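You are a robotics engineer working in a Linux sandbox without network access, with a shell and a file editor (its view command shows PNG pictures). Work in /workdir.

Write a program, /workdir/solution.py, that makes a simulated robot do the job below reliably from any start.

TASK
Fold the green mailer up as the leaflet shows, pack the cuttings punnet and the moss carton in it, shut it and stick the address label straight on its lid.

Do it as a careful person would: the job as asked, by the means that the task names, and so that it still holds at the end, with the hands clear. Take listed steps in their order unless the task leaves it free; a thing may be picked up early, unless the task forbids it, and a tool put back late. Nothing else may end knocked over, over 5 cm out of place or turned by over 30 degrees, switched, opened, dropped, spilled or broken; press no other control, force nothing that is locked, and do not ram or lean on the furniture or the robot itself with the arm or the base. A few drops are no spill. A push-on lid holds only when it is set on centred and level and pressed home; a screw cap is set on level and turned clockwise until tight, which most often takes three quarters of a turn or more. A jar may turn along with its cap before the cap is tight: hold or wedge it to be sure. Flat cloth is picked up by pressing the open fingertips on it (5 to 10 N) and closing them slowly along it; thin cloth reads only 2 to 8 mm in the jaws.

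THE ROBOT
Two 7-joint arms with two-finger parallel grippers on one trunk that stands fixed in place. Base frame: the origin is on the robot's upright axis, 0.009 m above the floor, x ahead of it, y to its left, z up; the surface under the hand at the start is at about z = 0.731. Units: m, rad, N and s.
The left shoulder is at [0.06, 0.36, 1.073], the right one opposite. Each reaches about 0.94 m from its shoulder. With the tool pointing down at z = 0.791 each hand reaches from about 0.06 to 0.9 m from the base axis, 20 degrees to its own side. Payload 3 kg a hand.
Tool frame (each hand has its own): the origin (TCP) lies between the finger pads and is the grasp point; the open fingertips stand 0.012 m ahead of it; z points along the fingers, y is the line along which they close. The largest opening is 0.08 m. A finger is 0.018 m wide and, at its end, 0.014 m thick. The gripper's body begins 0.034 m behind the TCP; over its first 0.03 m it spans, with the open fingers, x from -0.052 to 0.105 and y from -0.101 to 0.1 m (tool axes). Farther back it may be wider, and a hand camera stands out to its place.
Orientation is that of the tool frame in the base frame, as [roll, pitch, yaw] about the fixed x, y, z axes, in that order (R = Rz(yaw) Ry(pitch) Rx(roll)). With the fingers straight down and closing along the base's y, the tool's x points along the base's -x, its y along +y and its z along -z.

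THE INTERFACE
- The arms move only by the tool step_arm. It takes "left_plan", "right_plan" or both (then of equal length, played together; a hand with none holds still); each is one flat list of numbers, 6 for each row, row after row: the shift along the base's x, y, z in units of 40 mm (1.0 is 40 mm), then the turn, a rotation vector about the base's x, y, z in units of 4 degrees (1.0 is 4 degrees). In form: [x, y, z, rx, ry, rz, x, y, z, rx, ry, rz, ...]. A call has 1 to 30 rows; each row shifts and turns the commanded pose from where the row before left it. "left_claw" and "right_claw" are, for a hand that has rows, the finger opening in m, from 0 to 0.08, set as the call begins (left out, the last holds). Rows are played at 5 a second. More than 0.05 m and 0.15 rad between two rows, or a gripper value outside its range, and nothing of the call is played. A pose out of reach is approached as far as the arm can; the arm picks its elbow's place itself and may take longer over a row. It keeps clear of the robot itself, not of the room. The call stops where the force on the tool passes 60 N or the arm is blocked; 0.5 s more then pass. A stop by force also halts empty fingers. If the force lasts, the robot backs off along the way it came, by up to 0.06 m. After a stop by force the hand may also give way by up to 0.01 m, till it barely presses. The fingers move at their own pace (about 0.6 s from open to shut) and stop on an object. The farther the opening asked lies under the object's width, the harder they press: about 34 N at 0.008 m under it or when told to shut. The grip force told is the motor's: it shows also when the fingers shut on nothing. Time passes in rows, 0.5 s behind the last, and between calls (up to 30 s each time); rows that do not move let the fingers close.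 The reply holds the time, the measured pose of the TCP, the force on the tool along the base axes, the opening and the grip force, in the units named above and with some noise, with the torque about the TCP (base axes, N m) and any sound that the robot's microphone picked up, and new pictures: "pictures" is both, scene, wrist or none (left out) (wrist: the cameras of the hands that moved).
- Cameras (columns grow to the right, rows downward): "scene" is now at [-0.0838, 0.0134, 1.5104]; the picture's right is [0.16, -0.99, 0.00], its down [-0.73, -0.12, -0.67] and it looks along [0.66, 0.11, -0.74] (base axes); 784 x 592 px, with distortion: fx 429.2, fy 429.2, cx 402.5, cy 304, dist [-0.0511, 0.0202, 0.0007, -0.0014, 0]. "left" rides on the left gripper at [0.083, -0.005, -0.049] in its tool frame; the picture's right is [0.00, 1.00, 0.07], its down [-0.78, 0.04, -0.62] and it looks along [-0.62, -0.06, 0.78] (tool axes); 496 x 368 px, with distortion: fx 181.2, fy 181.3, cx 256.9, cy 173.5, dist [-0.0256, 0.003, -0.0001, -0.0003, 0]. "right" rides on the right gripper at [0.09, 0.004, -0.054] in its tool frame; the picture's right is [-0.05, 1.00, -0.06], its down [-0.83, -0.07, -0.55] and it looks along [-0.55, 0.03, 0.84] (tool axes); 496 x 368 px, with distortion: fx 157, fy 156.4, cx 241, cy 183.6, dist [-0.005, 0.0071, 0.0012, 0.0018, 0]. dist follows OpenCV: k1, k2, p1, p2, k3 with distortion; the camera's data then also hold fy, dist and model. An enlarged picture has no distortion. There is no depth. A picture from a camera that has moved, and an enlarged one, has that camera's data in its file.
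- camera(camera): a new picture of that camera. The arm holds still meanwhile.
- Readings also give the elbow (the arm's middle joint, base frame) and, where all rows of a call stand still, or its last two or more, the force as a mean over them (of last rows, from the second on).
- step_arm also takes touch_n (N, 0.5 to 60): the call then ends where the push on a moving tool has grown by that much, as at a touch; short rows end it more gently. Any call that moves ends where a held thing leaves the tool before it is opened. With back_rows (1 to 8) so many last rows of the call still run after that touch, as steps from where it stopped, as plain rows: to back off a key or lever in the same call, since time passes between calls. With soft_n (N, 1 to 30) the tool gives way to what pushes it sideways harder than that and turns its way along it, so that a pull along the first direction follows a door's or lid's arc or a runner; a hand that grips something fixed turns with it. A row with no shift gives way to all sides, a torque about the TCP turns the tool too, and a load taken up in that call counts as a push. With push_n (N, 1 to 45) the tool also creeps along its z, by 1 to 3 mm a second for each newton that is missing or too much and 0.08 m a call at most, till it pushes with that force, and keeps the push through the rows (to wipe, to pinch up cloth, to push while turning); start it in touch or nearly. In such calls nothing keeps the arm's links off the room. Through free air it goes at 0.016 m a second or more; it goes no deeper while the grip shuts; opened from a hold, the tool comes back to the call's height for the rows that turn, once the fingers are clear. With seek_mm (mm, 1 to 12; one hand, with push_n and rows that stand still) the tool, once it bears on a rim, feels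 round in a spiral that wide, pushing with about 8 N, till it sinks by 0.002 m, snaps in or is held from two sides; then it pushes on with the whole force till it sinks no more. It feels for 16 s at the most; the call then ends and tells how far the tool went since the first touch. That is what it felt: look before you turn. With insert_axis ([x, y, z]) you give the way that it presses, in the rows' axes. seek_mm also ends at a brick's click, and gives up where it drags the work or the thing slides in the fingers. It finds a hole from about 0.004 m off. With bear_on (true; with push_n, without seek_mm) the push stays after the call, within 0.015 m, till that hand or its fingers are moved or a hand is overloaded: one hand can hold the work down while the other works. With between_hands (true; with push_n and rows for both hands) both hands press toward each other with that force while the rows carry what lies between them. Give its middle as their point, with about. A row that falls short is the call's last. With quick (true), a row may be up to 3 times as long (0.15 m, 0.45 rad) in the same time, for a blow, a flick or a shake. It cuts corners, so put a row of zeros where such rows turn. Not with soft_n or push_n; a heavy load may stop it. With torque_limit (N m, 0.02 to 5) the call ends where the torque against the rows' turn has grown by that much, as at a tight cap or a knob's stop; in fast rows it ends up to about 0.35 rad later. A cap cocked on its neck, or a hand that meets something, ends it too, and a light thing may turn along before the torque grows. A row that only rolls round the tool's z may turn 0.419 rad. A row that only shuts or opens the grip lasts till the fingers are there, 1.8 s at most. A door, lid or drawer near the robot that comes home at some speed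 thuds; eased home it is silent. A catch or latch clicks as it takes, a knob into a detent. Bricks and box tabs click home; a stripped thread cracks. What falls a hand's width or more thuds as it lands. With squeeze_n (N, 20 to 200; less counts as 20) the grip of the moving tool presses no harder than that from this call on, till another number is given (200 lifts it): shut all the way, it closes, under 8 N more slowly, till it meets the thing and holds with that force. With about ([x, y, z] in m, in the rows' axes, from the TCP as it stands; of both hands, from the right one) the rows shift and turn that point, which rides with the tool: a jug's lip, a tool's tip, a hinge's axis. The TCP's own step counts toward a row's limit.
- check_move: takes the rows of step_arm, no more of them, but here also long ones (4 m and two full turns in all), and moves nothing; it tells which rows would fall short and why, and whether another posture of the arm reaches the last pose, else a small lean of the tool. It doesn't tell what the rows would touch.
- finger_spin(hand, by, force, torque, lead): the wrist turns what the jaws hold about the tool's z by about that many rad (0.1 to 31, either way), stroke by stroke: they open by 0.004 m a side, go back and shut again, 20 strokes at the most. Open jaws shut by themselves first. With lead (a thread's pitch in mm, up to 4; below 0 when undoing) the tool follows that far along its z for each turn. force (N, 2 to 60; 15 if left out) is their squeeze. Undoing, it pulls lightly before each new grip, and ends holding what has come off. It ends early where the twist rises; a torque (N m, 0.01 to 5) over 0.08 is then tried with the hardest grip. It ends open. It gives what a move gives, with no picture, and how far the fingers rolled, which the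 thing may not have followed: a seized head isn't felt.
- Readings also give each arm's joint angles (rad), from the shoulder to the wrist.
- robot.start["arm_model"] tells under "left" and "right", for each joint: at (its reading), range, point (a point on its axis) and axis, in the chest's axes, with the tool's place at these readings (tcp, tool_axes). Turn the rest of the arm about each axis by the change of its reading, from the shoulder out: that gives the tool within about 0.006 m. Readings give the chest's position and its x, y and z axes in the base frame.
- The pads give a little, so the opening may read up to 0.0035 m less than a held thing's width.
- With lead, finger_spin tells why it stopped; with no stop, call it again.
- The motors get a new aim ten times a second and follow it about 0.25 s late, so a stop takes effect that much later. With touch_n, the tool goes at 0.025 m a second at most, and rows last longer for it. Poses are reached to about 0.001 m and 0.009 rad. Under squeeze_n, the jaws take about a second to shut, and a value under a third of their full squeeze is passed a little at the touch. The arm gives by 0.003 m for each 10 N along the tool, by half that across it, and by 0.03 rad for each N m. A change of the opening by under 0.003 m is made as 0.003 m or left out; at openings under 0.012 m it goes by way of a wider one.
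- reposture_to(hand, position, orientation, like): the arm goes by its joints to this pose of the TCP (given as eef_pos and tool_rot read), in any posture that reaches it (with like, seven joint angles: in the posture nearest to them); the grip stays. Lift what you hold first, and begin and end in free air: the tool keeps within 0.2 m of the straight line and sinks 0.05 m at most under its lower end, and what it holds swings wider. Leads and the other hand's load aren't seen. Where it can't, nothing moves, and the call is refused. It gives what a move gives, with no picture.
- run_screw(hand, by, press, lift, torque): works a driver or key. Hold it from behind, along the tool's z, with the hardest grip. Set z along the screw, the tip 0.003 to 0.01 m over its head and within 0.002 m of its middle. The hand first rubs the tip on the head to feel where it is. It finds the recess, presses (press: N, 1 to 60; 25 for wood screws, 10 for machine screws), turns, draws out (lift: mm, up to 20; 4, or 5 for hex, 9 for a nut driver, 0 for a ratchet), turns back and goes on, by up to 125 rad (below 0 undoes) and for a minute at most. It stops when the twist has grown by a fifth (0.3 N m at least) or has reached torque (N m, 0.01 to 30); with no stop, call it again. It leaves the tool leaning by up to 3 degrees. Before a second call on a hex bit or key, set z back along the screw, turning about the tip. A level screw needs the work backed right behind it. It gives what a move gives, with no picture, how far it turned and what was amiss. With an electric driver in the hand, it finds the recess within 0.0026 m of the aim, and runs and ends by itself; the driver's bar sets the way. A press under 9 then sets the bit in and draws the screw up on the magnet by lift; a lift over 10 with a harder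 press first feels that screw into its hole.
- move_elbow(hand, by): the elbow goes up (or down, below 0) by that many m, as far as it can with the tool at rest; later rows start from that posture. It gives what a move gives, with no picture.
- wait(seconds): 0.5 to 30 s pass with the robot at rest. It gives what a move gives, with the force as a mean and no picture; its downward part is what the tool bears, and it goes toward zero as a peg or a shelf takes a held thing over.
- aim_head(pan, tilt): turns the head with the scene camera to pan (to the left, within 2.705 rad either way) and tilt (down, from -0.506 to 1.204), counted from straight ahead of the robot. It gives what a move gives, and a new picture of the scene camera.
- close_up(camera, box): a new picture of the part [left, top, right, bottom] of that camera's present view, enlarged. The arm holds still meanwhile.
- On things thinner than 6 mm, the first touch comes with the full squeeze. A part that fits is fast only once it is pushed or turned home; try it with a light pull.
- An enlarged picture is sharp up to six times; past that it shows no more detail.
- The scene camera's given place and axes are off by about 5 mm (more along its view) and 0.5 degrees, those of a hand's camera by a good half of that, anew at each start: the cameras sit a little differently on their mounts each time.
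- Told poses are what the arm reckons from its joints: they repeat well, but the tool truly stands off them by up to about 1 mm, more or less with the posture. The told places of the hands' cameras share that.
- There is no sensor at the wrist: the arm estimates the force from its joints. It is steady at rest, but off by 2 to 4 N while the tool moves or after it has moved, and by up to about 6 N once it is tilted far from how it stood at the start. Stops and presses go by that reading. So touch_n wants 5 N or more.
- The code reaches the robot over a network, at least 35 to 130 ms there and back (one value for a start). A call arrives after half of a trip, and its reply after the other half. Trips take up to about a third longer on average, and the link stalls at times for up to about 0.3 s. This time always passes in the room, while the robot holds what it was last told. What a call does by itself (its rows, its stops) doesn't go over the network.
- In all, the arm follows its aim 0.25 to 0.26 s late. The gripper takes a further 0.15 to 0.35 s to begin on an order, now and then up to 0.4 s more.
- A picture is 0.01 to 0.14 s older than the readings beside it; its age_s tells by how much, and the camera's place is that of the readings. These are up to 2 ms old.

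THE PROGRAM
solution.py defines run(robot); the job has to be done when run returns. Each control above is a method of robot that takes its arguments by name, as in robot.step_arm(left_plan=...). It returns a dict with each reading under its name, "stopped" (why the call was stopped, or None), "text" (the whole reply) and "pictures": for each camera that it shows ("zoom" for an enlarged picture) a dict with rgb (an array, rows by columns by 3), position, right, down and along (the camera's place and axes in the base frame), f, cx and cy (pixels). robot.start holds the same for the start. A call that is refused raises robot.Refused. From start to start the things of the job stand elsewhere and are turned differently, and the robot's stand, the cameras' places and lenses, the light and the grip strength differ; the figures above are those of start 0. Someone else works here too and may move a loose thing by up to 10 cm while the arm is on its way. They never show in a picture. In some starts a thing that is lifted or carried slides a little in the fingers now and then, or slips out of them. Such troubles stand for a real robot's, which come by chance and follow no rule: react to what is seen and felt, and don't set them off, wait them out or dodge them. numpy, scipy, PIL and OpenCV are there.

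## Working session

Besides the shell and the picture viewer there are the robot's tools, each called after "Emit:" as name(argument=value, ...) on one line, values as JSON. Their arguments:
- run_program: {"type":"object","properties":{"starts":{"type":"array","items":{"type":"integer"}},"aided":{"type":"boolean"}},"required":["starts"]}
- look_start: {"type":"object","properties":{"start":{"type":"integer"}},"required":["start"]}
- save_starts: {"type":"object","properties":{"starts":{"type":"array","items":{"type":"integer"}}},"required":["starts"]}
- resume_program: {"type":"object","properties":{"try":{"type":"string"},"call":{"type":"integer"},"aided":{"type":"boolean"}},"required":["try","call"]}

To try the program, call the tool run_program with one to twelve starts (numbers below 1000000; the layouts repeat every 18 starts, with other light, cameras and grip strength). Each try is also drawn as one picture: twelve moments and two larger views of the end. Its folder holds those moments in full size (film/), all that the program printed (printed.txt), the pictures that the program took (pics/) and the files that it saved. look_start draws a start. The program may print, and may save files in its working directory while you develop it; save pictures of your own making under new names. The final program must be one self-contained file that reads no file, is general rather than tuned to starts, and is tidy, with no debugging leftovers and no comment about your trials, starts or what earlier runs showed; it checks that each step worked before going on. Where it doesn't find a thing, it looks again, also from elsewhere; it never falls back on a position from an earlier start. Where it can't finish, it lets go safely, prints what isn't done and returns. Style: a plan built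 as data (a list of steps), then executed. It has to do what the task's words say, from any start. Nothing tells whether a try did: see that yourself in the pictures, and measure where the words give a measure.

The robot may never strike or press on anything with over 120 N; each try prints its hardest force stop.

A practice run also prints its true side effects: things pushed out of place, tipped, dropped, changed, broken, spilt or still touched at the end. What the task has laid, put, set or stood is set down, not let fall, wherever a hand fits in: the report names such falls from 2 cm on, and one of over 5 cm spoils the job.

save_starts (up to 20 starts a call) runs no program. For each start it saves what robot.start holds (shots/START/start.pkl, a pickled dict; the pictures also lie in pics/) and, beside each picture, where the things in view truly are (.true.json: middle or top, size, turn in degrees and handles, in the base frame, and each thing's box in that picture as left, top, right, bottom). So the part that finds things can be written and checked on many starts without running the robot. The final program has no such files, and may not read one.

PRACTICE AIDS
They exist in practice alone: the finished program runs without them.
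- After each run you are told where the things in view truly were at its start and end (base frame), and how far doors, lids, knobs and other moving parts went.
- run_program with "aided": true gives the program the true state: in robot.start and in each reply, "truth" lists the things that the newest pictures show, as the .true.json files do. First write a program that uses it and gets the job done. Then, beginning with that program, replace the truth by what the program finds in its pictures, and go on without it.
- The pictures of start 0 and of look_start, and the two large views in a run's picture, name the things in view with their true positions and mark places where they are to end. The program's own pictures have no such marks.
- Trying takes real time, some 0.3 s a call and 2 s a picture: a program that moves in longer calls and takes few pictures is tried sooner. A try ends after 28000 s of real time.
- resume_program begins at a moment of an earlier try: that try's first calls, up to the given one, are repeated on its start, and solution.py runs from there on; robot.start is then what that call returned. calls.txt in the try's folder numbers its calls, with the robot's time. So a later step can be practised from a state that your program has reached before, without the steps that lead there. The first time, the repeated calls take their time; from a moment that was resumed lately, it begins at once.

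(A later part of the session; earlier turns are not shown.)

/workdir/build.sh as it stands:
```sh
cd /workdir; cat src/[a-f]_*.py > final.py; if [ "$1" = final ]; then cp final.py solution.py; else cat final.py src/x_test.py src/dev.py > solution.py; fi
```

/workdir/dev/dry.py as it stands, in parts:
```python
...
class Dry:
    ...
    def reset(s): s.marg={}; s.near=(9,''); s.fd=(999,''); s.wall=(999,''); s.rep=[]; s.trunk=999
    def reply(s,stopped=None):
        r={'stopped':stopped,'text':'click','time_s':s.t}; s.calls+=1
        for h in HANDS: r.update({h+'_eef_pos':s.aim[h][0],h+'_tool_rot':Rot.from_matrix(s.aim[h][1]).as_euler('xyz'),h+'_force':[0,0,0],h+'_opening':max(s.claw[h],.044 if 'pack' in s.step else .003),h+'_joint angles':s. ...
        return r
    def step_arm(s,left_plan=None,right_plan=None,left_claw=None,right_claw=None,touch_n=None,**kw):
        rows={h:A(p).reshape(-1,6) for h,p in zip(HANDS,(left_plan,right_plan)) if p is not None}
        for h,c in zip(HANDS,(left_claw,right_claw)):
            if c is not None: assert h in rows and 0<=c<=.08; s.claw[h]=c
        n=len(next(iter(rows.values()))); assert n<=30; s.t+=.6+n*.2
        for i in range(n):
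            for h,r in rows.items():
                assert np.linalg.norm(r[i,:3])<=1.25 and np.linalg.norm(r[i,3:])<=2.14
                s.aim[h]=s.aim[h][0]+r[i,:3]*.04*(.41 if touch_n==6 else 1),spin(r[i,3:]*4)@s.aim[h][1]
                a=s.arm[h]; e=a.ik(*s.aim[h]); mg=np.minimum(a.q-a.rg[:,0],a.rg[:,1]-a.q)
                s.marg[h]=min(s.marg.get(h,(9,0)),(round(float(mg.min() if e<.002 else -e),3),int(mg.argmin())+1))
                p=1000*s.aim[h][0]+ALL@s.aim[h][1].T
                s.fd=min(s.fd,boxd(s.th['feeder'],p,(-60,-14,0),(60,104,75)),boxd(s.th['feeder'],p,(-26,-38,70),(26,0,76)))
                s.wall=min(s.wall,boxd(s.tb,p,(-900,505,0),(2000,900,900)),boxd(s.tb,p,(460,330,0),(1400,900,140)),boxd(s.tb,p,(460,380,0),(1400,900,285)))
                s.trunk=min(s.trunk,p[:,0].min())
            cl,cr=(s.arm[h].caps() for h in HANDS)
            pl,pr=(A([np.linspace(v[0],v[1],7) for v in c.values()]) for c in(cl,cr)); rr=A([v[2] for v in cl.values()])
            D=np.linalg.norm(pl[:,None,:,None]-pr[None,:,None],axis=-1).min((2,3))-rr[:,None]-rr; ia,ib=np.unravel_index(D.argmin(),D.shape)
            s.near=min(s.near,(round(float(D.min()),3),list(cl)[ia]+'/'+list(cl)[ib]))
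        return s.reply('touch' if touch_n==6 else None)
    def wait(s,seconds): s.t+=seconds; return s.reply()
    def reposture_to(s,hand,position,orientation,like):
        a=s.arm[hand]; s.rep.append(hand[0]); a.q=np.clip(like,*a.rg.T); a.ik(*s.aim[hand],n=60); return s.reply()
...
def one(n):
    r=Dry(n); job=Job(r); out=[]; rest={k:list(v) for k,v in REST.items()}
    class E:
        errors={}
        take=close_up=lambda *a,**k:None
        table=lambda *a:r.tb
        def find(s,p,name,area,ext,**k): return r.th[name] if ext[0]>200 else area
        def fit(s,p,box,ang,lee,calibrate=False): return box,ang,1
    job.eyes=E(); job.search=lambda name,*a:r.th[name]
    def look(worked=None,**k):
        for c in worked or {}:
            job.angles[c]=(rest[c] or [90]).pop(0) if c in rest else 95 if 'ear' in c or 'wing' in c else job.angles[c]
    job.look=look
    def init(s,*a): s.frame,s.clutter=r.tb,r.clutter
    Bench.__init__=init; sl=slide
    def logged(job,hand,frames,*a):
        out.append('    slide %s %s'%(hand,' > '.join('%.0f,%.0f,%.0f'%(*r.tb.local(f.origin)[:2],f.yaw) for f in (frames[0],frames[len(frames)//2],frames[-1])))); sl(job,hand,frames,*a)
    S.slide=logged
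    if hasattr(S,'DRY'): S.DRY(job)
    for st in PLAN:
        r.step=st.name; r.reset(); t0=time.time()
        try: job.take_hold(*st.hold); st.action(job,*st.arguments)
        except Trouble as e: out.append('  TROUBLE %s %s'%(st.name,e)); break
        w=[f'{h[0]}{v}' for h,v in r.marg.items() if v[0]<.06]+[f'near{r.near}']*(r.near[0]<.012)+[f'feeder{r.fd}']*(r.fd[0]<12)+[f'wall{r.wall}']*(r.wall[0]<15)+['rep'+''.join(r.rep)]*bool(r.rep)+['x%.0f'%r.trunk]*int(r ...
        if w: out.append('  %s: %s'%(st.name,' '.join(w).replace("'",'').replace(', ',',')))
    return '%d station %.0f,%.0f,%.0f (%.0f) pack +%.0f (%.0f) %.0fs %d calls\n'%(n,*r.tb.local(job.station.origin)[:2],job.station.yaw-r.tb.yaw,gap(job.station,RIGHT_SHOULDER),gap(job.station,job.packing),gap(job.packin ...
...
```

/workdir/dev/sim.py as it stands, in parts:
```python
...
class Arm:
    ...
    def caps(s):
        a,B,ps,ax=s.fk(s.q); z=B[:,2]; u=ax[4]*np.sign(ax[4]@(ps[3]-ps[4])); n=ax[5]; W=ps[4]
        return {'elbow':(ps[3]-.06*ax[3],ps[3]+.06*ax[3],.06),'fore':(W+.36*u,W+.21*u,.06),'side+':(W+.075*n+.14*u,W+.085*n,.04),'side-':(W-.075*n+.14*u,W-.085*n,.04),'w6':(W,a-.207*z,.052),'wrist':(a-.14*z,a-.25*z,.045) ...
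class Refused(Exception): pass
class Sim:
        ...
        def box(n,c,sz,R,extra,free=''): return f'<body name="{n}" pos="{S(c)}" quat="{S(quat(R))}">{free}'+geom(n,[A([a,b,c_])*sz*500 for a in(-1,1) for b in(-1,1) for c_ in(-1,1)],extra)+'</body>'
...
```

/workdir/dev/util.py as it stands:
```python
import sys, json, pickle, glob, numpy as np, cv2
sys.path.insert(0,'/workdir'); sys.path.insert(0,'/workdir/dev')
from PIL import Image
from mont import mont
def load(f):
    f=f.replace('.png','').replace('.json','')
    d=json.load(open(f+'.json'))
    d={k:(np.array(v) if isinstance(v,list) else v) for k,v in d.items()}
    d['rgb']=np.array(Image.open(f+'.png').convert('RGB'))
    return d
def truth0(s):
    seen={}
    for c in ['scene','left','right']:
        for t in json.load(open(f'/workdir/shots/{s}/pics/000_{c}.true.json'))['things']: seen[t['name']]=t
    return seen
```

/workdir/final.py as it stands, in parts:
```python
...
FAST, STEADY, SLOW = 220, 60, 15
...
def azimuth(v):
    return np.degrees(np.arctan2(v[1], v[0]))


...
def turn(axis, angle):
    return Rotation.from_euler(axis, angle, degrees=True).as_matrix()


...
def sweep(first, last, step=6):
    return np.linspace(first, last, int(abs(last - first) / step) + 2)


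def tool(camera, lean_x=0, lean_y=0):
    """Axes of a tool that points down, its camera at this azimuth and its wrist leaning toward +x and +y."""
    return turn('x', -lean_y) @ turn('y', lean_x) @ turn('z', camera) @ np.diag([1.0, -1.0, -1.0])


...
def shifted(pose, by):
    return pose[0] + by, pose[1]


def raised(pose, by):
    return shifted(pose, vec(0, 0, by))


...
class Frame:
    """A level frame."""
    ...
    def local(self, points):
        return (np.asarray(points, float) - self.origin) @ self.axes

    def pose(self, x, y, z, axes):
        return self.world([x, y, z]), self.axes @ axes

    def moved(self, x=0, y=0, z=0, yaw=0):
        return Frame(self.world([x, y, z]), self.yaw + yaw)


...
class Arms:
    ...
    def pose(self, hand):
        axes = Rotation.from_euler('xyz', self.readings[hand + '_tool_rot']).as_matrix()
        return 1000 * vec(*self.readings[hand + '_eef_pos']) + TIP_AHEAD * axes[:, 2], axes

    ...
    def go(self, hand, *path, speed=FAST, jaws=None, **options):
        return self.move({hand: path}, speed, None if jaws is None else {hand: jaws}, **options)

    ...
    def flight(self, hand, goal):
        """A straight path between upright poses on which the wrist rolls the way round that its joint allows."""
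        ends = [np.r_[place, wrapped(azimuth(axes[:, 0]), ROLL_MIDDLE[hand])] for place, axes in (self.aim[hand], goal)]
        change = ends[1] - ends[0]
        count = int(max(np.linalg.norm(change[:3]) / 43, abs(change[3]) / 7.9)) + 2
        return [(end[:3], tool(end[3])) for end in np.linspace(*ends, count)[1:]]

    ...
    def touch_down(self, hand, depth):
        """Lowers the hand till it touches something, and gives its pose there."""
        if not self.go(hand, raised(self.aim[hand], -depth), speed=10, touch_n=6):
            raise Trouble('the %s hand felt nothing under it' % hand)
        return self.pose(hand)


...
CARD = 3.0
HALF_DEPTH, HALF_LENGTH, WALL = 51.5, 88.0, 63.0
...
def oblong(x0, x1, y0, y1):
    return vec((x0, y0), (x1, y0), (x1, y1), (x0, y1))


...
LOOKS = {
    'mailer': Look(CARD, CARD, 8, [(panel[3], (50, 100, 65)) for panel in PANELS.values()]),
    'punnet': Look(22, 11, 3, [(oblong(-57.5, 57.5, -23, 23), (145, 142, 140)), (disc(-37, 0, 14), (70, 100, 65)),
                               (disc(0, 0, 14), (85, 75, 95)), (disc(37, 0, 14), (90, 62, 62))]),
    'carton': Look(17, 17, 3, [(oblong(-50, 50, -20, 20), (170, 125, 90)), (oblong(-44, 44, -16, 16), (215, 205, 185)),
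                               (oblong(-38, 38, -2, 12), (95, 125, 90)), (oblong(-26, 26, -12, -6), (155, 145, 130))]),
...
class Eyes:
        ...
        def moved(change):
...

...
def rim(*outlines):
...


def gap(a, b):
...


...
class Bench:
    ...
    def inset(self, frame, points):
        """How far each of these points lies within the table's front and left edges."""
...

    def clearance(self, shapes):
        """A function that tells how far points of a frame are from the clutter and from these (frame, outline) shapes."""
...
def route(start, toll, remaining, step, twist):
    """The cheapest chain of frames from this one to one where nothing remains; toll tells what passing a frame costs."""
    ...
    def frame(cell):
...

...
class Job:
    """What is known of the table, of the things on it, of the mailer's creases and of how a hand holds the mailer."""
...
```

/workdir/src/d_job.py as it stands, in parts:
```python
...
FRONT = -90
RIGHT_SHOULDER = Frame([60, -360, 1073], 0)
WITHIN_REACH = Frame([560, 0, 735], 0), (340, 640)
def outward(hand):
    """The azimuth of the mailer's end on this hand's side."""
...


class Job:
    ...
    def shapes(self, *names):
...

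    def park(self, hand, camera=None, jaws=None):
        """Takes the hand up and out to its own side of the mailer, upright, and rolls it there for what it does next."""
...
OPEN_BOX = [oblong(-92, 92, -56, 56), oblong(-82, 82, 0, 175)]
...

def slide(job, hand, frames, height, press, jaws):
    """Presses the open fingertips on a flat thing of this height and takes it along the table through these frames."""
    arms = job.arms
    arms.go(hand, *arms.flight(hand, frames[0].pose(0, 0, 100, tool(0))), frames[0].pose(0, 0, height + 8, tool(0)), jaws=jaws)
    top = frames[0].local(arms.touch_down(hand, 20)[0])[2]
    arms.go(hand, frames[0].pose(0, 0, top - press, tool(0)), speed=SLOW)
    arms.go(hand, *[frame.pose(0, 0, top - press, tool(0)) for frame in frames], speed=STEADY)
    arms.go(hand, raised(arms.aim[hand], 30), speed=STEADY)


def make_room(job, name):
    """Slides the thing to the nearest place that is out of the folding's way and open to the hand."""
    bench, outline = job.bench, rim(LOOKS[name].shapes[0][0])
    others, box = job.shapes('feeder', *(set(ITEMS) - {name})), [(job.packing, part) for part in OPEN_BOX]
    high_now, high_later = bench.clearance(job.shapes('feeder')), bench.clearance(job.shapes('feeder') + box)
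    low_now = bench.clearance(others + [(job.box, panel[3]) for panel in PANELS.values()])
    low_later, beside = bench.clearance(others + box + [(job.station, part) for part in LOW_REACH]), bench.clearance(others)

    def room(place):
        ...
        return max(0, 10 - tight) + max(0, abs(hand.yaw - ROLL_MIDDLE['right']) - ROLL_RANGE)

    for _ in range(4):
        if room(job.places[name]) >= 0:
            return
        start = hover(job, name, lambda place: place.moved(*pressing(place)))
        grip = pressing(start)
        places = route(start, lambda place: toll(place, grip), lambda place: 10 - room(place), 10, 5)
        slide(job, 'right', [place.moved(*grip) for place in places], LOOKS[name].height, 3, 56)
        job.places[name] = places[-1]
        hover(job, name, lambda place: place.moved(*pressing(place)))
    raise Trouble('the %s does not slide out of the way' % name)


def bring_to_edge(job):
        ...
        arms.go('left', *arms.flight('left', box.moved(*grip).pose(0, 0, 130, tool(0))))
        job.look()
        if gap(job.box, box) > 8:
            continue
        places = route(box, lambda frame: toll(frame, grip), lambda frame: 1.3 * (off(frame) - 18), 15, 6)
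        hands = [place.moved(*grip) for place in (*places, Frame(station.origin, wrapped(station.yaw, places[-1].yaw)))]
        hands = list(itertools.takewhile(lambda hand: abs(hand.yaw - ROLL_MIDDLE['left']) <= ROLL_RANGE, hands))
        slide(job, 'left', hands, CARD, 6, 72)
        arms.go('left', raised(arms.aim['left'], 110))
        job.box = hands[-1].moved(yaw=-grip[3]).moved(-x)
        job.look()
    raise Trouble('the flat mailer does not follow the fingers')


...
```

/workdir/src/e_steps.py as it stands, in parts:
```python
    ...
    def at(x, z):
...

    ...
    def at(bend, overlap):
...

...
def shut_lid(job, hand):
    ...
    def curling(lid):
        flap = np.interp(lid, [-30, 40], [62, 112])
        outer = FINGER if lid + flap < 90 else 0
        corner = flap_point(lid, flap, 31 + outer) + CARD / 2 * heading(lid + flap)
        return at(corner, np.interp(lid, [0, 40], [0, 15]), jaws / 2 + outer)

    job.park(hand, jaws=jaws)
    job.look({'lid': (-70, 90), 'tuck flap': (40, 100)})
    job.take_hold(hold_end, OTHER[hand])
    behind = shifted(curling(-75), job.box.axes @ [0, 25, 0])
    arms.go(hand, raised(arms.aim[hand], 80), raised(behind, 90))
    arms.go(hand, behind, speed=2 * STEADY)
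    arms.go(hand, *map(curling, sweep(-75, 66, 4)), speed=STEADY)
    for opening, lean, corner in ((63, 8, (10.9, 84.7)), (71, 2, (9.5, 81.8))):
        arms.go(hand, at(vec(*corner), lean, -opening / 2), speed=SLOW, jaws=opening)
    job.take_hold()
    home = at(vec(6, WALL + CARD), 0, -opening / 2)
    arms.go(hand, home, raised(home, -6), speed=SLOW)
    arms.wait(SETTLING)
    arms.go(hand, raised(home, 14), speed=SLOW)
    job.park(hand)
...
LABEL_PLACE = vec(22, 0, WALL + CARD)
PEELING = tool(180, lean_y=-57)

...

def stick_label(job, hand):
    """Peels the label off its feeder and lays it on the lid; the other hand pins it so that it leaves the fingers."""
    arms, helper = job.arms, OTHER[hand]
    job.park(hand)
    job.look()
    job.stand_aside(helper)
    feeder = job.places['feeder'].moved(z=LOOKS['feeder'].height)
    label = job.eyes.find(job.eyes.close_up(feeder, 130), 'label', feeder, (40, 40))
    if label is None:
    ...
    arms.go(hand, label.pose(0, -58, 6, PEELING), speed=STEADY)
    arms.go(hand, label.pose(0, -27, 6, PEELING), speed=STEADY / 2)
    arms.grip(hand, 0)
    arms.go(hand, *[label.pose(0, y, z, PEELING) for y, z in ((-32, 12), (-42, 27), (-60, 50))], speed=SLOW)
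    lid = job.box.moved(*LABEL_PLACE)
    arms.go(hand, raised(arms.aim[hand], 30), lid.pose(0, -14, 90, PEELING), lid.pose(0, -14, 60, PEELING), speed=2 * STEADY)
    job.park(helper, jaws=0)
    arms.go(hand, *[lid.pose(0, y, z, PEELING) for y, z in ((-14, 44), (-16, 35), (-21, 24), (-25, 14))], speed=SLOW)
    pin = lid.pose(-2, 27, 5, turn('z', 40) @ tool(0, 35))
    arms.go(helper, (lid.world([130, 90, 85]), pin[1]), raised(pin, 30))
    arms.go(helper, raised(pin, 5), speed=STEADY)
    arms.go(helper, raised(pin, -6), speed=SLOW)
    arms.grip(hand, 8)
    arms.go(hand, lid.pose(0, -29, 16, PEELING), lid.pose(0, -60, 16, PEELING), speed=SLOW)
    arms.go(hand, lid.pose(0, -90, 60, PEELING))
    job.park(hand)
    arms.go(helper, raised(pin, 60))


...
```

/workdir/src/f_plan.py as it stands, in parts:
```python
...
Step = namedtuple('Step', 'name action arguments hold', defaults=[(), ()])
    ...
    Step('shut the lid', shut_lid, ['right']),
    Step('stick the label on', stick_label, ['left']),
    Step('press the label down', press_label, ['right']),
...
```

```bash
cd /workdir && cat > dev/sub.py <<'E'
def sub(f,*pairs):
    f='/workdir/src/'+f; s=open(f).read()
    for a,b in zip(pairs[::2],pairs[1::2]):
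        assert s.count(a)==1,(s.count(a),a); s=s.replace(a,b)
    open(f,'w').write(s)
def put(f,start,end,text):
    f='/workdir/src/'+f; s=open(f).read(); a=s.index(start); b=s.index(end,a+1) if end else len(s); open(f,'w').write(s[:a]+text+s[b:])
E
cd dev && python3 - <<'E'
from sub import *
sub('d_job.py','''RIGHT_SHOULDER = Frame([60, -360, 1073], 0)''','''LEFT_SHOULDER, RIGHT_SHOULDER = Frame([60, 360, 1073], 0), Frame([60, -360, 1073], 0)''',
'''        slide(job, 'right', [place.moved(*grip) for place in places], LOOKS[name].height, 3, 56)''',
'''        hands = [place.moved(*grip) for place in places]
        slide(job, 'right', hands, LOOKS[name].height, 3, 56, -14 * np.sign(hands[0].local(job.places['feeder'].origin)[0]))''')
put('d_job.py','def slide(','def make_room','''def slide(job, hand, frames, height, press, jaws, lean=0):
    """Presses the open fingertips on a flat thing of this height and takes it along the table through these frames."""
    arms, axes = job.arms, tool(0, lean)
    arms.go(hand, *arms.flight(hand, frames[0].pose(0, 0, 100, tool(0))), frames[0].pose(0, 0, height + 40, axes),
            frames[0].pose(0, 0, height + 9, axes), jaws=jaws)
    top = frames[0].local(arms.touch_down(hand, 20)[0])[2]
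    poses = [frame.pose(0, 0, top - press, axes) for frame in frames]
    arms.go(hand, poses[0], speed=SLOW)
    arms.go(hand, *poses, speed=STEADY)
    arms.go(hand, raised(poses[-1], 40), speed=STEADY)
    arms.go(hand, frames[-1].pose(0, 0, 130, tool(0)))


''')
sub('d_job.py',"        arms.go('left', raised(arms.aim['left'], 110))\n","")
sub('e_steps.py',"return at(corner, np.interp(lid, [0, 40], [0, 15]), jaws / 2 + outer)","return at(corner, 15, jaws / 2 + outer)",
'''    behind = shifted(curling(-75), job.box.axes @ [0, 25, 0])
    arms.go(hand, raised(arms.aim[hand], 80), raised(behind, 90))
    arms.go(hand, behind, speed=2 * STEADY)
    arms.go(hand, *map(curling, sweep(-75, 66, 4)), speed=STEADY)''','''    rest = min(job.angles['lid'] - 5, 40)
    behind = shifted(curling(rest), job.box.axes @ [0, 20, 0])
    arms.go(hand, raised(arms.aim[hand], 80), raised(behind, 50))
    arms.go(hand, behind, speed=2 * STEADY)
    arms.go(hand, *map(curling, sweep(rest, 66, 4)), speed=STEADY)''',
'''def stick_label(''','''def set_clear(job, hand):
    """Slides the shut box to where the left arm is not cramped in front of it and the right hand has room behind it."""
    room, outline = job.bench.clearance(job.shapes('feeder')), rim(OPEN_BOX[0])

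    def lacking(frame):
        return max(430 - gap(frame, LEFT_SHOULDER), 12 - room(frame, PINNING_ROOM), 12 - room(frame, outline))

    def toll(frame):
        tight = min(room(frame, outline), job.bench.inset(frame, outline).min())
        return max(0, 12 - tight) + abs(frame.yaw - job.box.yaw)

    job.park(hand)
    job.look()
    places = route(job.box, toll, lacking, 10, 5)
    if len(places) > 1:
        slide(job, hand, [place.moved(yaw=outward(hand)) for place in places], WALL + CARD, 3, 60)
        job.box = places[-1]


def stick_label(''',
"PEELING = tool(180, lean_y=-57)","PEELING, PINNING = tool(180, lean_y=-57), turn('z', 45) @ tool(0, 30)\nPINNING_ROOM = rim(oblong(0, 115, 0, 122))",
"pin = lid.pose(-2, 27, 5, turn('z', 40) @ tool(0, 35))","pin = lid.pose(-2, 27, 4.5, PINNING)",
'''lid.pose(0, -60, 16, PEELING), speed=SLOW)
    arms.go(hand, lid.pose(0, -90, 60, PEELING))''','''lid.pose(0, -50, 16, PEELING), speed=SLOW)
    arms.go(hand, lid.pose(0, -50, 30, PEELING), lid.pose(-60, -110, 70, tool(180, -15, -25)))''')
E
cd ..; time python3 dev/dry.py all v
```

```text
0 station 240,76,0 (773) pack +130 (690) 721s 349 calls
    slide left 117,193,142 > 240,70,196 > 343,70,244
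    slide left 158,222,64 > 118,133,88 > 120,76,103
  tune the cameras: repl
  shut the lid: r(-0.004,4)
  stick the label on: l(-0.014,4) repl
1 station 230,76,0 (658) pack +0 (658) 707s 347 calls
    slide right 584,55,-202 > 582,45,-202 > 590,33,-197
  make room at the carton: r(-0.084,7)
    slide left 119,97,81 > 120,82,81 > 110,76,78
  bring the mailer to the edge: repr
  crease the front and back walls: near(0.006,side-/body)
  stick the label on: l(-0.103,1) repl x140
2 station 215,64,0 (875) pack +190 (723) 716s 351 calls
    slide right 598,70,-177 > 608,69,-182 > 617,58,-182
    slide left 146,163,121 > 104,121,103 > 95,64,99
  crease the front and back walls: x159
  shut the lid: r(-0.015,4)
  stick the label on: l(-0.07,5) feeder(-4,cam) repl x130
3 station 255,76,0 (715) pack +30 (688) 698s 340 calls
    slide left 304,98,175 > 202,70,127 > 135,76,80
  crease the front and back walls: near(0.011,side-/body)
  roll the left wall in: near(0.009,side-/side+)
  stick the label on: l(-0.07,6) repl x132
4 station 245,64,0 (893) pack +175 (769) 716s 351 calls
    slide right 598,97,-148 > 598,65,-138 > 605,46,-138
    slide left 196,114,125 > 148,86,107 > 125,64,103
  roll the right wall in: r(-0.012,2)
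  roll the left wall in: r(-0.009,2)
  fold the tuck flap: r(-0.329,2)
  pack the punnet: r(-0.328,2)
  pack the carton: r(-0.271,2)
  shut the lid: r(-0.345,2)
  stick the label on: l(-0.046,6) feeder(8,cam) repl
5 station 220,76,-6 (789) pack +115 (688) 730s 353 calls
    slide right 488,169,-72 > 450,61,-152 > 668,39,-192
  make room at the punnet: feeder(-2,block) 9s cpu
    slide left 187,85,12 > 290,63,54 > 339,63,84
  bring the mailer to the edge: repr
  tune the cameras: repl
  crease the front and back walls: near(0.008,side-/body)
  stick the label on: l(-0.141,1) repl x148
6 station 185,64,0 (773) pack +120 (688) 718s 350 calls
    slide right 495,39,-161 > 565,34,-176 > 635,40,-181
    slide left 360,159,77 > 330,115,95 > 305,64,104
  crease the front and back walls: x164
  roll the right wall in: l(0.038,4)
  roll the left wall in: l(0.038,4)
  fold the left wing: l(0.055,4)
  stick the label on: l(-0.028,6) repl x130
7 station 225,70,4 (788) pack +125 (688) 695s 340 calls
    slide left 154,109,77 > 123,83,83 > 105,62,84
  crease the front and back walls: near(-0.038,elbow/wrist)
  stick the label on: l(-0.117,6) repl
8 station 230,64,-2 (818) pack +155 (686) 722s 352 calls
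    slide right 561,94,-89 > 569,63,-89 > 599,62,-89
  make room at the punnet: feeder(-3,body)
    slide left 291,94,211 > 161,73,145 > 110,68,92
  tune the cameras: repl
  crease the front and back walls: x169
  stick the label on: l(-0.043,5) repl x121
9 station 180,76,0 (649) pack +0 (649) 725s 354 calls
    slide right 541,78,-213 > 514,71,-203 > 517,57,-193
  make room at the carton: r(-0.045,7)
    slide left 145,163,151 > 217,73,199 > 287,78,241
    slide left 71,182,61 > 61,112,79 > 60,76,86
  bring the mailer to the edge: repr
  tune the cameras: repl
  crease the front and back walls: x134
  raise the front wall: x159
  roll the left wall in: near(0.011,side-/side+)
  pack the punnet: feeder(11,body)
  stick the label on: l(-0.102,4) near(-0.034,body/side+) repl x85
10 station 240,64,0 (726) pack +50 (688) 715s 351 calls
    slide right 683,89,-120 > 698,76,-120 > 713,62,-115
    slide left 200,186,86 > 150,112,98 > 120,64,103
  bring the mailer to the edge: l(0.039,4)
  tune the cameras: l(0.054,4)
  crease the front and back walls: x142
  raise the front wall: x160
  roll the right wall in: l(-0.016,4)
  roll the left wall in: l(-0.028,4) near(-0.013,side-/side+)
  fold the left wing: l(0.006,4) repl
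  stick the label on: l(-0.094,5) repl x91
11 station 245,76,0 (737) pack +55 (687) 697s 340 calls
    slide left 425,234,130 > 391,144,100 > 365,76,79
  crease the front and back walls: near(0.007,side-/body)
  stick the label on: l(-0.139,1) repl x151
12 station 165,70,-10 (732) pack +45 (688) 703s 342 calls
    slide left 342,109,199 > 138,72,133 > 47,91,73
  bring the mailer to the edge: feeder(6,body)
  tune the cameras: repl
  crease the front and back walls: x132
  raise the front wall: x152
  fold the right ears in: r(0.021,5) feeder(2,body)
  roll the left wall in: r(0.031,6)
  pack the punnet: feeder(6,body)
  stick the label on: l(-0.111,4) repl x83
13 station 220,76,0 (715) pack +35 (686) 694s 340 calls
    slide left 321,206,117 > 342,123,99 > 340,76,89
  crease the front and back walls: near(0.011,side-/body)
  stick the label on: l(-0.054,6) repl x153
14 station 225,64,0 (801) pack +145 (689) 729s 360 calls
    slide right 735,160,-74 > 745,151,-69 > 746,141,-69
    slide right 599,61,-154 > 582,46,-144 > 572,44,-139
    slide left 397,188,135 > 364,109,111 > 345,64,102
  crease the front and back walls: x122
  raise the front wall: x141
  roll the right wall in: l(0.054,4)
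  roll the left wall in: l(-0.003,4) x168
  fold the left wing: l(-0.003,4)
  stick the label on: l(-0.095,5) repl x93
15 station 170,70,-8 (766) pack +85 (688) 699s 340 calls
    slide left 322,154,77 > 298,83,77 > 289,53,88
  crease the front and back walls: x100
  raise the front wall: x124
  fold the right ears in: feeder(7,wrist)
  roll the left wall in: l(0.013,4)
  fold the left wing: l(0.013,4)
  stick the label on: l(-0.076,5) near(-0.013,body/side+) repl x47
16 station 230,76,0 (673) pack +0 (673) 713s 345 calls
    slide right 541,123,-63 > 525,90,-78 > 541,64,-93
    slide left 69,173,65 > 93,92,83 > 110,76,86
  crease the front and back walls: near(0.002,side-/body)
  stick the label on: l(-0.082,6) near(0.008,wrist/body) repl
17 station 205,76,0 (677) pack +0 (677) 706s 345 calls
    slide right 723,243,-184 > 733,233,-184 > 733,223,-184
  make room at the punnet: feeder(5,body) wall(2,wrist)
    slide left 373,164,81 > 352,106,81 > 325,76,87
  crease the front and back walls: near(0.009,side-/body)
  pack the punnet: wall(4,body)
  stick the label on: l(-0.052,6) repl x150
real	1m5.519s
user	2m3.391s
sys	0m0.747s
```

```bash
cd /workdir/dev && python3 - <<'E'
from sub import *
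sub('f_plan.py',"    Step('stick the label on'","    Step('set the box clear', set_clear, ['left']),\n    Step('stick the label on'")
sub('../dev/sim.py',"return {'elbow':(","return {'column':(ps[1]-[0,0,.333],ps[1]-[0,0,.05],.065),'shoulder':(ps[1]-.06*ax[1],ps[1]+.06*ax[1],.065),'upper':(ps[1],ps[3],.06),'elbow':(")
sub('../dev/dry.py',"""        return s.reply('touch' if touch_n==6 else None)""","""        if os.environ.get('TR','@') in s.step:
            for h in rows:
                B=s.job.box; print('   ',h[0],B.local(1000*s.aim[h][0]).round().astype(int),(B.axes.T@-s.aim[h][1][:,2]).round(1),'cam%.0f'%azimuth(s.aim[h][1][:,0]),s.arm[h].q.round(1),s.marg[h],s.near if s.near[0]<.03 else '',s.fd if s.fd[0]<15 else '')
            s.reset()
        return s.reply('touch' if touch_n==6 else None)""","r=Dry(n); job=Job(r); out","r=Dry(n); job=r.job=Job(r); out",
"""            s.near=min(s.near,(round(float(D.min()),3),list(cl)[ia]+'/'+list(cl)[ib]))
""","""            s.near=min(s.near,(round(float(D.min()),3),list(cl)[ia]+'/'+list(cl)[ib]))
            D=np.linalg.norm(pl[:2,None,:,None]-pl[None,5:,None],axis=-1).min((2,3))-rr[:2,None]-rr[5:]; ia,ib=np.unravel_index(D.argmin(),D.shape)
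            s.near=min(s.near,(round(float(D.min()),3),'own '+list(cl)[ia]+'/'+list(cl)[ib+5]))
""")
E
cd ..; TR='stick' python3 dev/dry.py 1; TR='at the carton' python3 dev/dry.py 1 | head -12;  TR='crease' python3 dev/dry.py 15
```

```text
    l [-250    0  162] [ 0. -0.  1.] cam78 [ 0.1  0.  -0.1  2.5  0.   0.6 -1.8] (0.489, 4)  
    l [-250    0  162] [ 0. -0.  1.] cam78 [ 0.1  0.  -0.1  2.5  0.   0.6 -1.8] (0.489, 4)  
    r [250   0 279] [ 0. -0.  1.] cam-102 [ 0.5 -0.3  0.1  2.5  0.   0.9 -0.8] (0.443, 4)  
    r [563 158 389] [-0. -0.  1.] cam-180 [ 0.  -0.3 -0.2  2.3 -0.1  1.2 -0.1] (0.485, 4)  
    l [410  41 142] [ 0.3 -0.8  0.5] cam99 [ 1.4  0.8 -0.3  1.6 -1.1  0.9  0.6] (0.46, 4)  
    l [408  47  88] [ 0.3 -0.8  0.5] cam99 [ 1.4  0.9 -0.3  1.5 -1.1  0.9  0.6] (0.821, 2)  
    l [396  76  88] [ 0.3 -0.8  0.5] cam99 [ 1.4  0.9 -0.3  1.5 -1.1  0.9  0.6] (0.803, 2)  
    l [396  76  88] [ 0.3 -0.8  0.5] cam99 [ 1.4  0.9 -0.2  1.5 -1.1  0.9  0.6] (0.803, 2)  
    l [408  45 132] [ 0.3 -0.8  0.5] cam99 [ 1.4  0.8 -0.2  1.6 -1.1  1.   0.6] (0.81, 2)  
    l [ 22 -24 133] [ 0.  -0.8  0.5] cam78 [ 1.1  0.1 -0.5  2.7 -2.6  0.7  1.4] (0.292, 5)  
    r [563 158 389] [-0. -0.  1.] cam-180 [ 0.  -0.3 -0.2  2.3 -0.1  1.2 -0.1] (0.738, 4)  
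    r [250   0 162] [ 0. -0.  1.] cam-102 [ 0.5 -0.   0.1  2.6  0.   0.5 -0.7] (0.381, 4)  
    l [ 22 -35  87] [ 0.  -0.8  0.5] cam78 [ 1.1  0.2 -0.4  2.7 -2.6  0.8  1.5] (0.261, 5)  
    r [ 24  31 111] [0.4 0.4 0.9] cam-57 [ 0.5  0.6  0.3  1.9  0.6  0.7 -1.9] (0.468, 4) (0.026, 'body/cam') 
    r [24 31 86] [0.4 0.4 0.9] cam-57 [ 0.5  0.6  0.3  1.9  0.6  0.6 -2. ] (1.08, 2) (0.027, 'body/cam') 
    r [24 31 75] [0.4 0.4 0.9] cam-57 [ 0.5  0.7  0.2  1.9  0.7  0.6 -2. ] (1.057, 2)  
    l [ 22 -35  87] [ 0.  -0.8  0.5] cam78 [ 1.   0.2 -0.3  2.7 -2.6  0.8  1.5] (0.261, 5)  
    l [ 22 -60  89] [ 0.  -0.8  0.5] cam78 [ 1.   0.2 -0.3  2.8 -2.6  0.8  1.5] (0.263, 4)  
    l [ -41 -115  147] [-0.3 -0.4  0.9] cam72 [ 1.6 -0.3 -1.4  2.7 -2.9 -0.   1.2] (-0.043, 5)  
    l [-250 -110  162] [ 0. -0.  1.] cam75 [ 2.8 -0.2 -2.9  2.3 -2.9 -0.6  1.2] (-0.098, 3)  
    l [-250    0  162] [ 0. -0.  1.] cam78 [ 2.9 -0.5 -2.9  1.8 -2.9 -0.6  1.4] (-0.103, 1)  
    r [ 24  31 141] [0.4 0.4 0.9] cam-57 [ 0.5  0.5  0.2  1.9  0.6  0.7 -1.9] (1.12, 4)  
1 station 230,76,0 (658) pack +0 (658) 709s 349 calls
  make room at the carton: r(-0.084,7)
  bring the mailer to the edge: repr
  crease the front and back walls: near(0.006,side-/body)
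    r [575 105 389] [0. 0. 1.] cam180 [-0.  -0.3 -0.1  2.3 -0.   1.2 -0.1] (0.738, 4)  
    r [342 -64 111] [ 0. -0.  1.] cam158 [ 0.2 -0.   0.4  2.9  0.   0.3  0.9] (0.176, 4)  
    r [342 -67  37] [-0.1 -0.2  1. ] cam158 [ 0.3  0.3  0.1  2.7 -1.6  0.2  2.1] (-0.083, 7)  
    r [342 -67  29] [-0.1 -0.2  1. ] cam158 [-1.1  1.3  1.2  2.7 -2.   1.3  2.1] (-0.084, 7)  
    r [342 -67  26] [-0.1 -0.2  1. ] cam158 [-1.1  1.4  1.2  2.7 -2.   1.4  2.1] (0.017, 7)  
    r [347 -88  26] [-0.  -0.2  1. ] cam163 [-1.2  1.5  1.2  2.8 -2.1  1.4  2. ] (0.031, 7)  
    r [347 -88  66] [-0.  -0.2  1. ] cam163 [-1.3  1.5  1.3  2.9 -2.   1.5  1.9] (0.135, 7)  
    r [348 -85 141] [-0.  0.  1.] cam163 [-1.3  1.5  1.6  2.8 -1.5  1.5  1.8] (0.203, 4)  
    r [348 -85 141] [-0.  0.  1.] cam163 [-1.3  1.5  1.6  2.8 -1.5  1.5  1.8] (0.248, 4)  
    r [348 -85 111] [-0.  0.  1.] cam163 [-1.3  1.4  1.5  2.8 -1.6  1.4  1.8] (0.252, 4)  
1 station 230,76,0 (658) pack +0 (658) 709s 349 calls
  bring the mailer to the edge: repr
    l [-250    0  162] [-0.  0.  1.] cam88 [-0.4 -0.2 -0.2  2.7 -0.1  0.6 -2.2] (0.303, 4)  
    l [-250    0  162] [-0. -0.  1.] cam178 [-0.6 -0.2 -0.   2.7 -0.   0.6 -0.6] (0.302, 4)  
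    l [-28  22  58] [-0.   0.6  0.8] cam178 [-0.3  0.3  0.3  2.4 -0.1  1.   0.1] (0.304, 4)  
    l [-28  22  24] [-0.   0.6  0.8] cam178 [-0.3  0.4  0.3  2.4 -0.2  1.   0.1] (0.594, 4)  
    l [-28  22  10] [-0.   0.6  0.8] cam178 [-0.3  0.5  0.2  2.4 -0.2  0.9  0.1] (0.611, 4)  
    r [250   0 162] [-0.  0.  1.] cam-92 [ 0.4  0.3  0.6  2.2 -0.2  0.7 -0.4] (0.795, 4)  
    r [250   0 162] [-0.  0.  1.] cam-92 [ 0.4  0.3  0.6  2.2 -0.2  0.7 -0.4] (0.795, 4)  
    r [  62 -141   -6] [ 0.  -0.3  1. ] cam-92 [ 1.1  0.9  0.3  1.7 -0.8  0.7  0.4] (0.838, 4) (-0.017, 'shoulder/wrist') 
    r [ 62 -78  49] [ 0.  -0.3  1. ] cam-92 [ 1.   0.8  0.3  1.7 -0.8  0.7  0.3] (0.837, 2) (0.019, 'shoulder/wrist') 
    r [  62 -144   15] [ 0.  -0.3  1. ] cam-92 [ 1.1  0.8  0.3  1.7 -0.8  0.7  0.4] (0.886, 2) (-0.0, 'shoulder/wrist') 
    r [  62 -144   65] [ 0.  -0.3  1. ] cam-92 [ 1.1  0.7  0.3  1.7 -0.7  0.8  0.3] (0.953, 2) (-0.024, 'shoulder/wrist') 
    l [-28  48  48] [-0.   0.6  0.8] cam178 [-0.3  0.4  0.2  2.4 -0.1  1.1  0.1] (0.616, 4) (-0.024, 'shoulder/wrist') 
    l [-28  85  58] [-0.   0.6  0.8] cam178 [-0.2  0.4  0.2  2.2 -0.1  1.1  0.1] (0.808, 4) (-0.023, 'shoulder/wrist') 
    l [-28  85  24] [-0.   0.6  0.8] cam178 [-0.2  0.5  0.2  2.2 -0.2  1.1  0.1] (0.813, 4) (-0.022, 'shoulder/wrist') 
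    l [-28  85  10] [-0.   0.6  0.8] cam178 [-0.2  0.6  0.2  2.2 -0.2  1.1  0.1] (0.829, 4) (-0.022, 'shoulder/wrist') 
    r [  64 -127   37] [ 0.1 -0.3  0.9] cam-90 [ 1.1  0.7  0.2  1.8 -0.8  0.5  0.4] (0.981, 2) (-0.011, 'shoulder/wrist') 
    r [ 64   6 141] [ 0.1 -0.4  0.9] cam-89 [ 1.   0.6  0.2  1.7 -0.7  0.6  0.1] (0.962, 2) (0.016, 'side-/body') 
    r [  64 -115   81] [ 0.1 -0.3  0.9] cam-90 [ 1.1  0.7  0.2  1.8 -0.8  0.6  0.4] (1.059, 2) (0.003, 'shoulder/wrist') 
    r [  64 -115  131] [ 0.1 -0.3  0.9] cam-90 [ 1.1  0.6  0.2  1.9 -0.7  0.6  0.3] (1.126, 2) (0.003, 'shoulder/wrist') 
    l [-28 111  48] [-0.   0.6  0.8] cam178 [-0.2  0.5  0.2  2.1 -0.1  1.2  0.1] (0.833, 4) (0.006, 'shoulder/w6') 
    r [ 250 -111  162] [0. 0. 1.] cam-91 [ 0.7  0.1  0.5  2.4 -0.1  0.6 -0.3] (0.619, 4) (0.007, 'shoulder/w6') 
    r [250   0 162] [0. 0. 1.] cam-92 [ 0.6  0.2  0.4  2.2 -0.1  0.7 -0.5] (0.668, 4)  
    r [165   0  78] [0.4 0.  0.9] cam-92 [ 0.6  0.6  0.4  2.2  0.   0.1 -0.7] (0.634, 6)  
    r [165   0  24] [0.4 0.  0.9] cam-92 [ 0.6  0.7  0.4  2.2  0.  -0.  -0.7] (0.547, 6)  
    r [165   0   8] [0.4 0.  0.9] cam-92 [ 0.6  0.8  0.4  2.1  0.  -0.1 -0.7] (0.524, 6)  
    l [-250  104  162] [-0. -0.  1.] cam178 [-0.5  0.1  0.   2.5 -0.   0.6 -0.5] (0.582, 4)  
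    l [-250    0  162] [-0. -0.  1.] cam178 [-0.6 -0.2 -0.   2.7 -0.   0.6 -0.6] (0.302, 4)  
15 station 170,70,-8 (766) pack +85 (688) 713s 348 calls
  raise the front wall: near(-0.008,shoulder/wrist) x124
  fold the right ears in: feeder(7,wrist)
  roll the left wall in: l(0.013,4)
  fold the left wing: l(0.013,4)
  set the box clear: l(0.042,4)
  stick the label on: l(-0.066,6) wall(13,cam) repl x124
```

```bash
cd /workdir; TR='roll the right' python3 dev/dry.py 4 | grep -E '\(-|\(0\.0' | head -4; TR='roll the left' python3 dev/dry.py 4 | grep -E '^ +r.*(\(-|\(0\.0)' | head -4;  TR='tuck' python3 dev/dry.py 4 | grep '^ *r' | head -8; echo; TR='roll the' python3 dev/dry.py 10 | grep -E '^ +l.*(\(-0\.[0-9]+, [0-9]|\(0\.0[0-9]*, [0-9])' | head -14
```

```text
    r [ 72 -20  57] [ 0.3 -0.   1. ] cam-167 [ 1.   1.2 -0.   0.8  0.3  0.9  0.6] (0.488, 2) (0.028, 'cam/body') 
    r [ 75 -20  52] [ 0.2 -0.   1. ] cam-167 [ 1.1  1.3 -0.1  0.7  0.2  1.   0.7] (0.426, 2) (0.024, 'cam/body') 
    r [ 78 -20  48] [ 0.1 -0.   1. ] cam-167 [ 1.1  1.4 -0.1  0.5  0.2  1.1  0.7] (0.293, 2) (0.023, 'cam/body') 
    r [ 80 -20  47] [ 0.1 -0.   1. ] cam-167 [ 1.   1.4 -0.   0.6  0.1  1.1  0.8] (-0.004, 2) (0.024, 'cam/body') 
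    r [250 -20 162] [ 0. -0.  1.] cam-167 [ 0.9  0.7 -0.   1.5  0.   0.9  0.6] (-0.009, 2)  
  roll the right wall in: r(-0.012,2)
    r [250   0 162] [0. 0. 1.] cam-77 [ 0.6  0.5 -0.   1.9  0.   0.8 -1.2] (1.018, 2)  
    r [250   0 162] [0. 0. 1.] cam-77 [ 0.6  0.5 -0.   1.9  0.   0.8 -1.2] (1.164, 4)  
    r [ 20  66 258] [0.  0.1 1. ] cam-77 [ 0.8  1.   0.   0.7 -0.   1.5 -0.9] (-0.017, 4)  
    r [ 20  63 213] [0.  0.1 1. ] cam-77 [ 0.8  1.1  0.   0.7  0.   1.4 -0.9] (-0.015, 4)  
    r [ 20  63 213] [0.  0.1 1. ] cam-77 [ 0.8  1.1  0.   0.7  0.   1.4 -0.9] (-0.011, 4)  
    r [ 20 130 110] [ 0.  -0.4  0.9] cam-77 [ 0.9  1.6 -0.2  0.2 -0.1  1.1 -0.8] (-0.012, 4)  
    r [ 20 123 169] [ 0.  -0.2  1. ] cam-77 [ 0.9  1.3 -0.1  0.4  0.   1.2 -0.9] (-0.01, 4)  
    r [ 20 123 169] [ 0.  -0.2  1. ] cam-77 [ 0.9  1.3 -0.1  0.4 -0.   1.2 -0.9] (-0.01, 4)  

    l [-250    0  162] [0. 0. 1.] cam103 [-0.3 -0.3 -0.3  2.9 -0.2  0.5 -1.8] (0.088, 4)  
    l [-70 -59  86] [-0.7  0.   0.7] cam103 [ 0.4 -0.  -0.6  3.   1.4  0.7 -2.9] (-0.016, 4) (-0.006, 'own shoulder/side+') 
    l [-43 -60  56] [-0.7  0.   0.7] cam103 [ 0.4  0.2 -0.5  2.9  1.6  0.8 -3. ] (0.081, 4) (0.016, 'own shoulder/side+') 
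    l [-71 -52  92] [-0.7  0.   0.7] cam103 [ 0.2 -0.  -0.4  3.   1.4  0.7 -2.8] (0.076, 4) (0.022, 'own shoulder/side+') 
    l [-250  -52  162] [0. 0. 1.] cam103 [-0.7 -0.5  0.2  3.   0.1  0.5 -2. ] (-0.028, 4) (0.007, 'own shoulder/side+') 
    l [-250    0  162] [-0.  0.  1.] cam-167 [-1.  -0.3  0.6  2.9  0.4  0.5 -0.6] (-0.021, 4)  
    l [-243  -28   77] [-0.2  0.   1. ] cam-153 [-1.   0.   0.5  2.9  0.7  0.3 -0.7] (0.091, 4)  
    l [-76 -20 113] [-0.3  0.   0.9] cam-167 [-0.7 -0.2  0.7  3.   1.2  0.5 -0.8] (0.071, 4)  
    l [-121  -20  107] [-0.3  0.   0.9] cam-167 [-0.8 -0.1  0.6  3.   1.1  0.5 -0.9] (0.076, 4)  
    l [-72 -20  67] [-0.3  0.   0.9] cam-167 [-0.6  0.1  0.6  2.9  1.3  0.3 -1. ] (0.077, 4)  
    l [-84 -20 100] [-0.  0.  1.] cam-167 [ 0.6 -0.1 -0.7  3.  -0.4  0.2  0.5] (0.013, 4) (-0.003, 'side-/side+') 
    l [-84 -20 100] [-0.  0.  1.] cam-167 [ 0.6 -0.1 -0.7  3.  -0.4  0.2  0.5] (0.013, 4) (0.029, 'body/cam') 
    l [-84 -20  85] [-0.  0.  1.] cam-167 [ 0.7 -0.  -0.8  3.  -0.1  0.1  0.3] (0.012, 4) (0.024, 'body/cam') 
    l [-84 -20  73] [-0.  0.  1.] cam-167 [ 0.7  0.1 -0.6  3.   0.4  0.1 -0.1] (0.014, 4) (0.012, 'side-/side+') 
```

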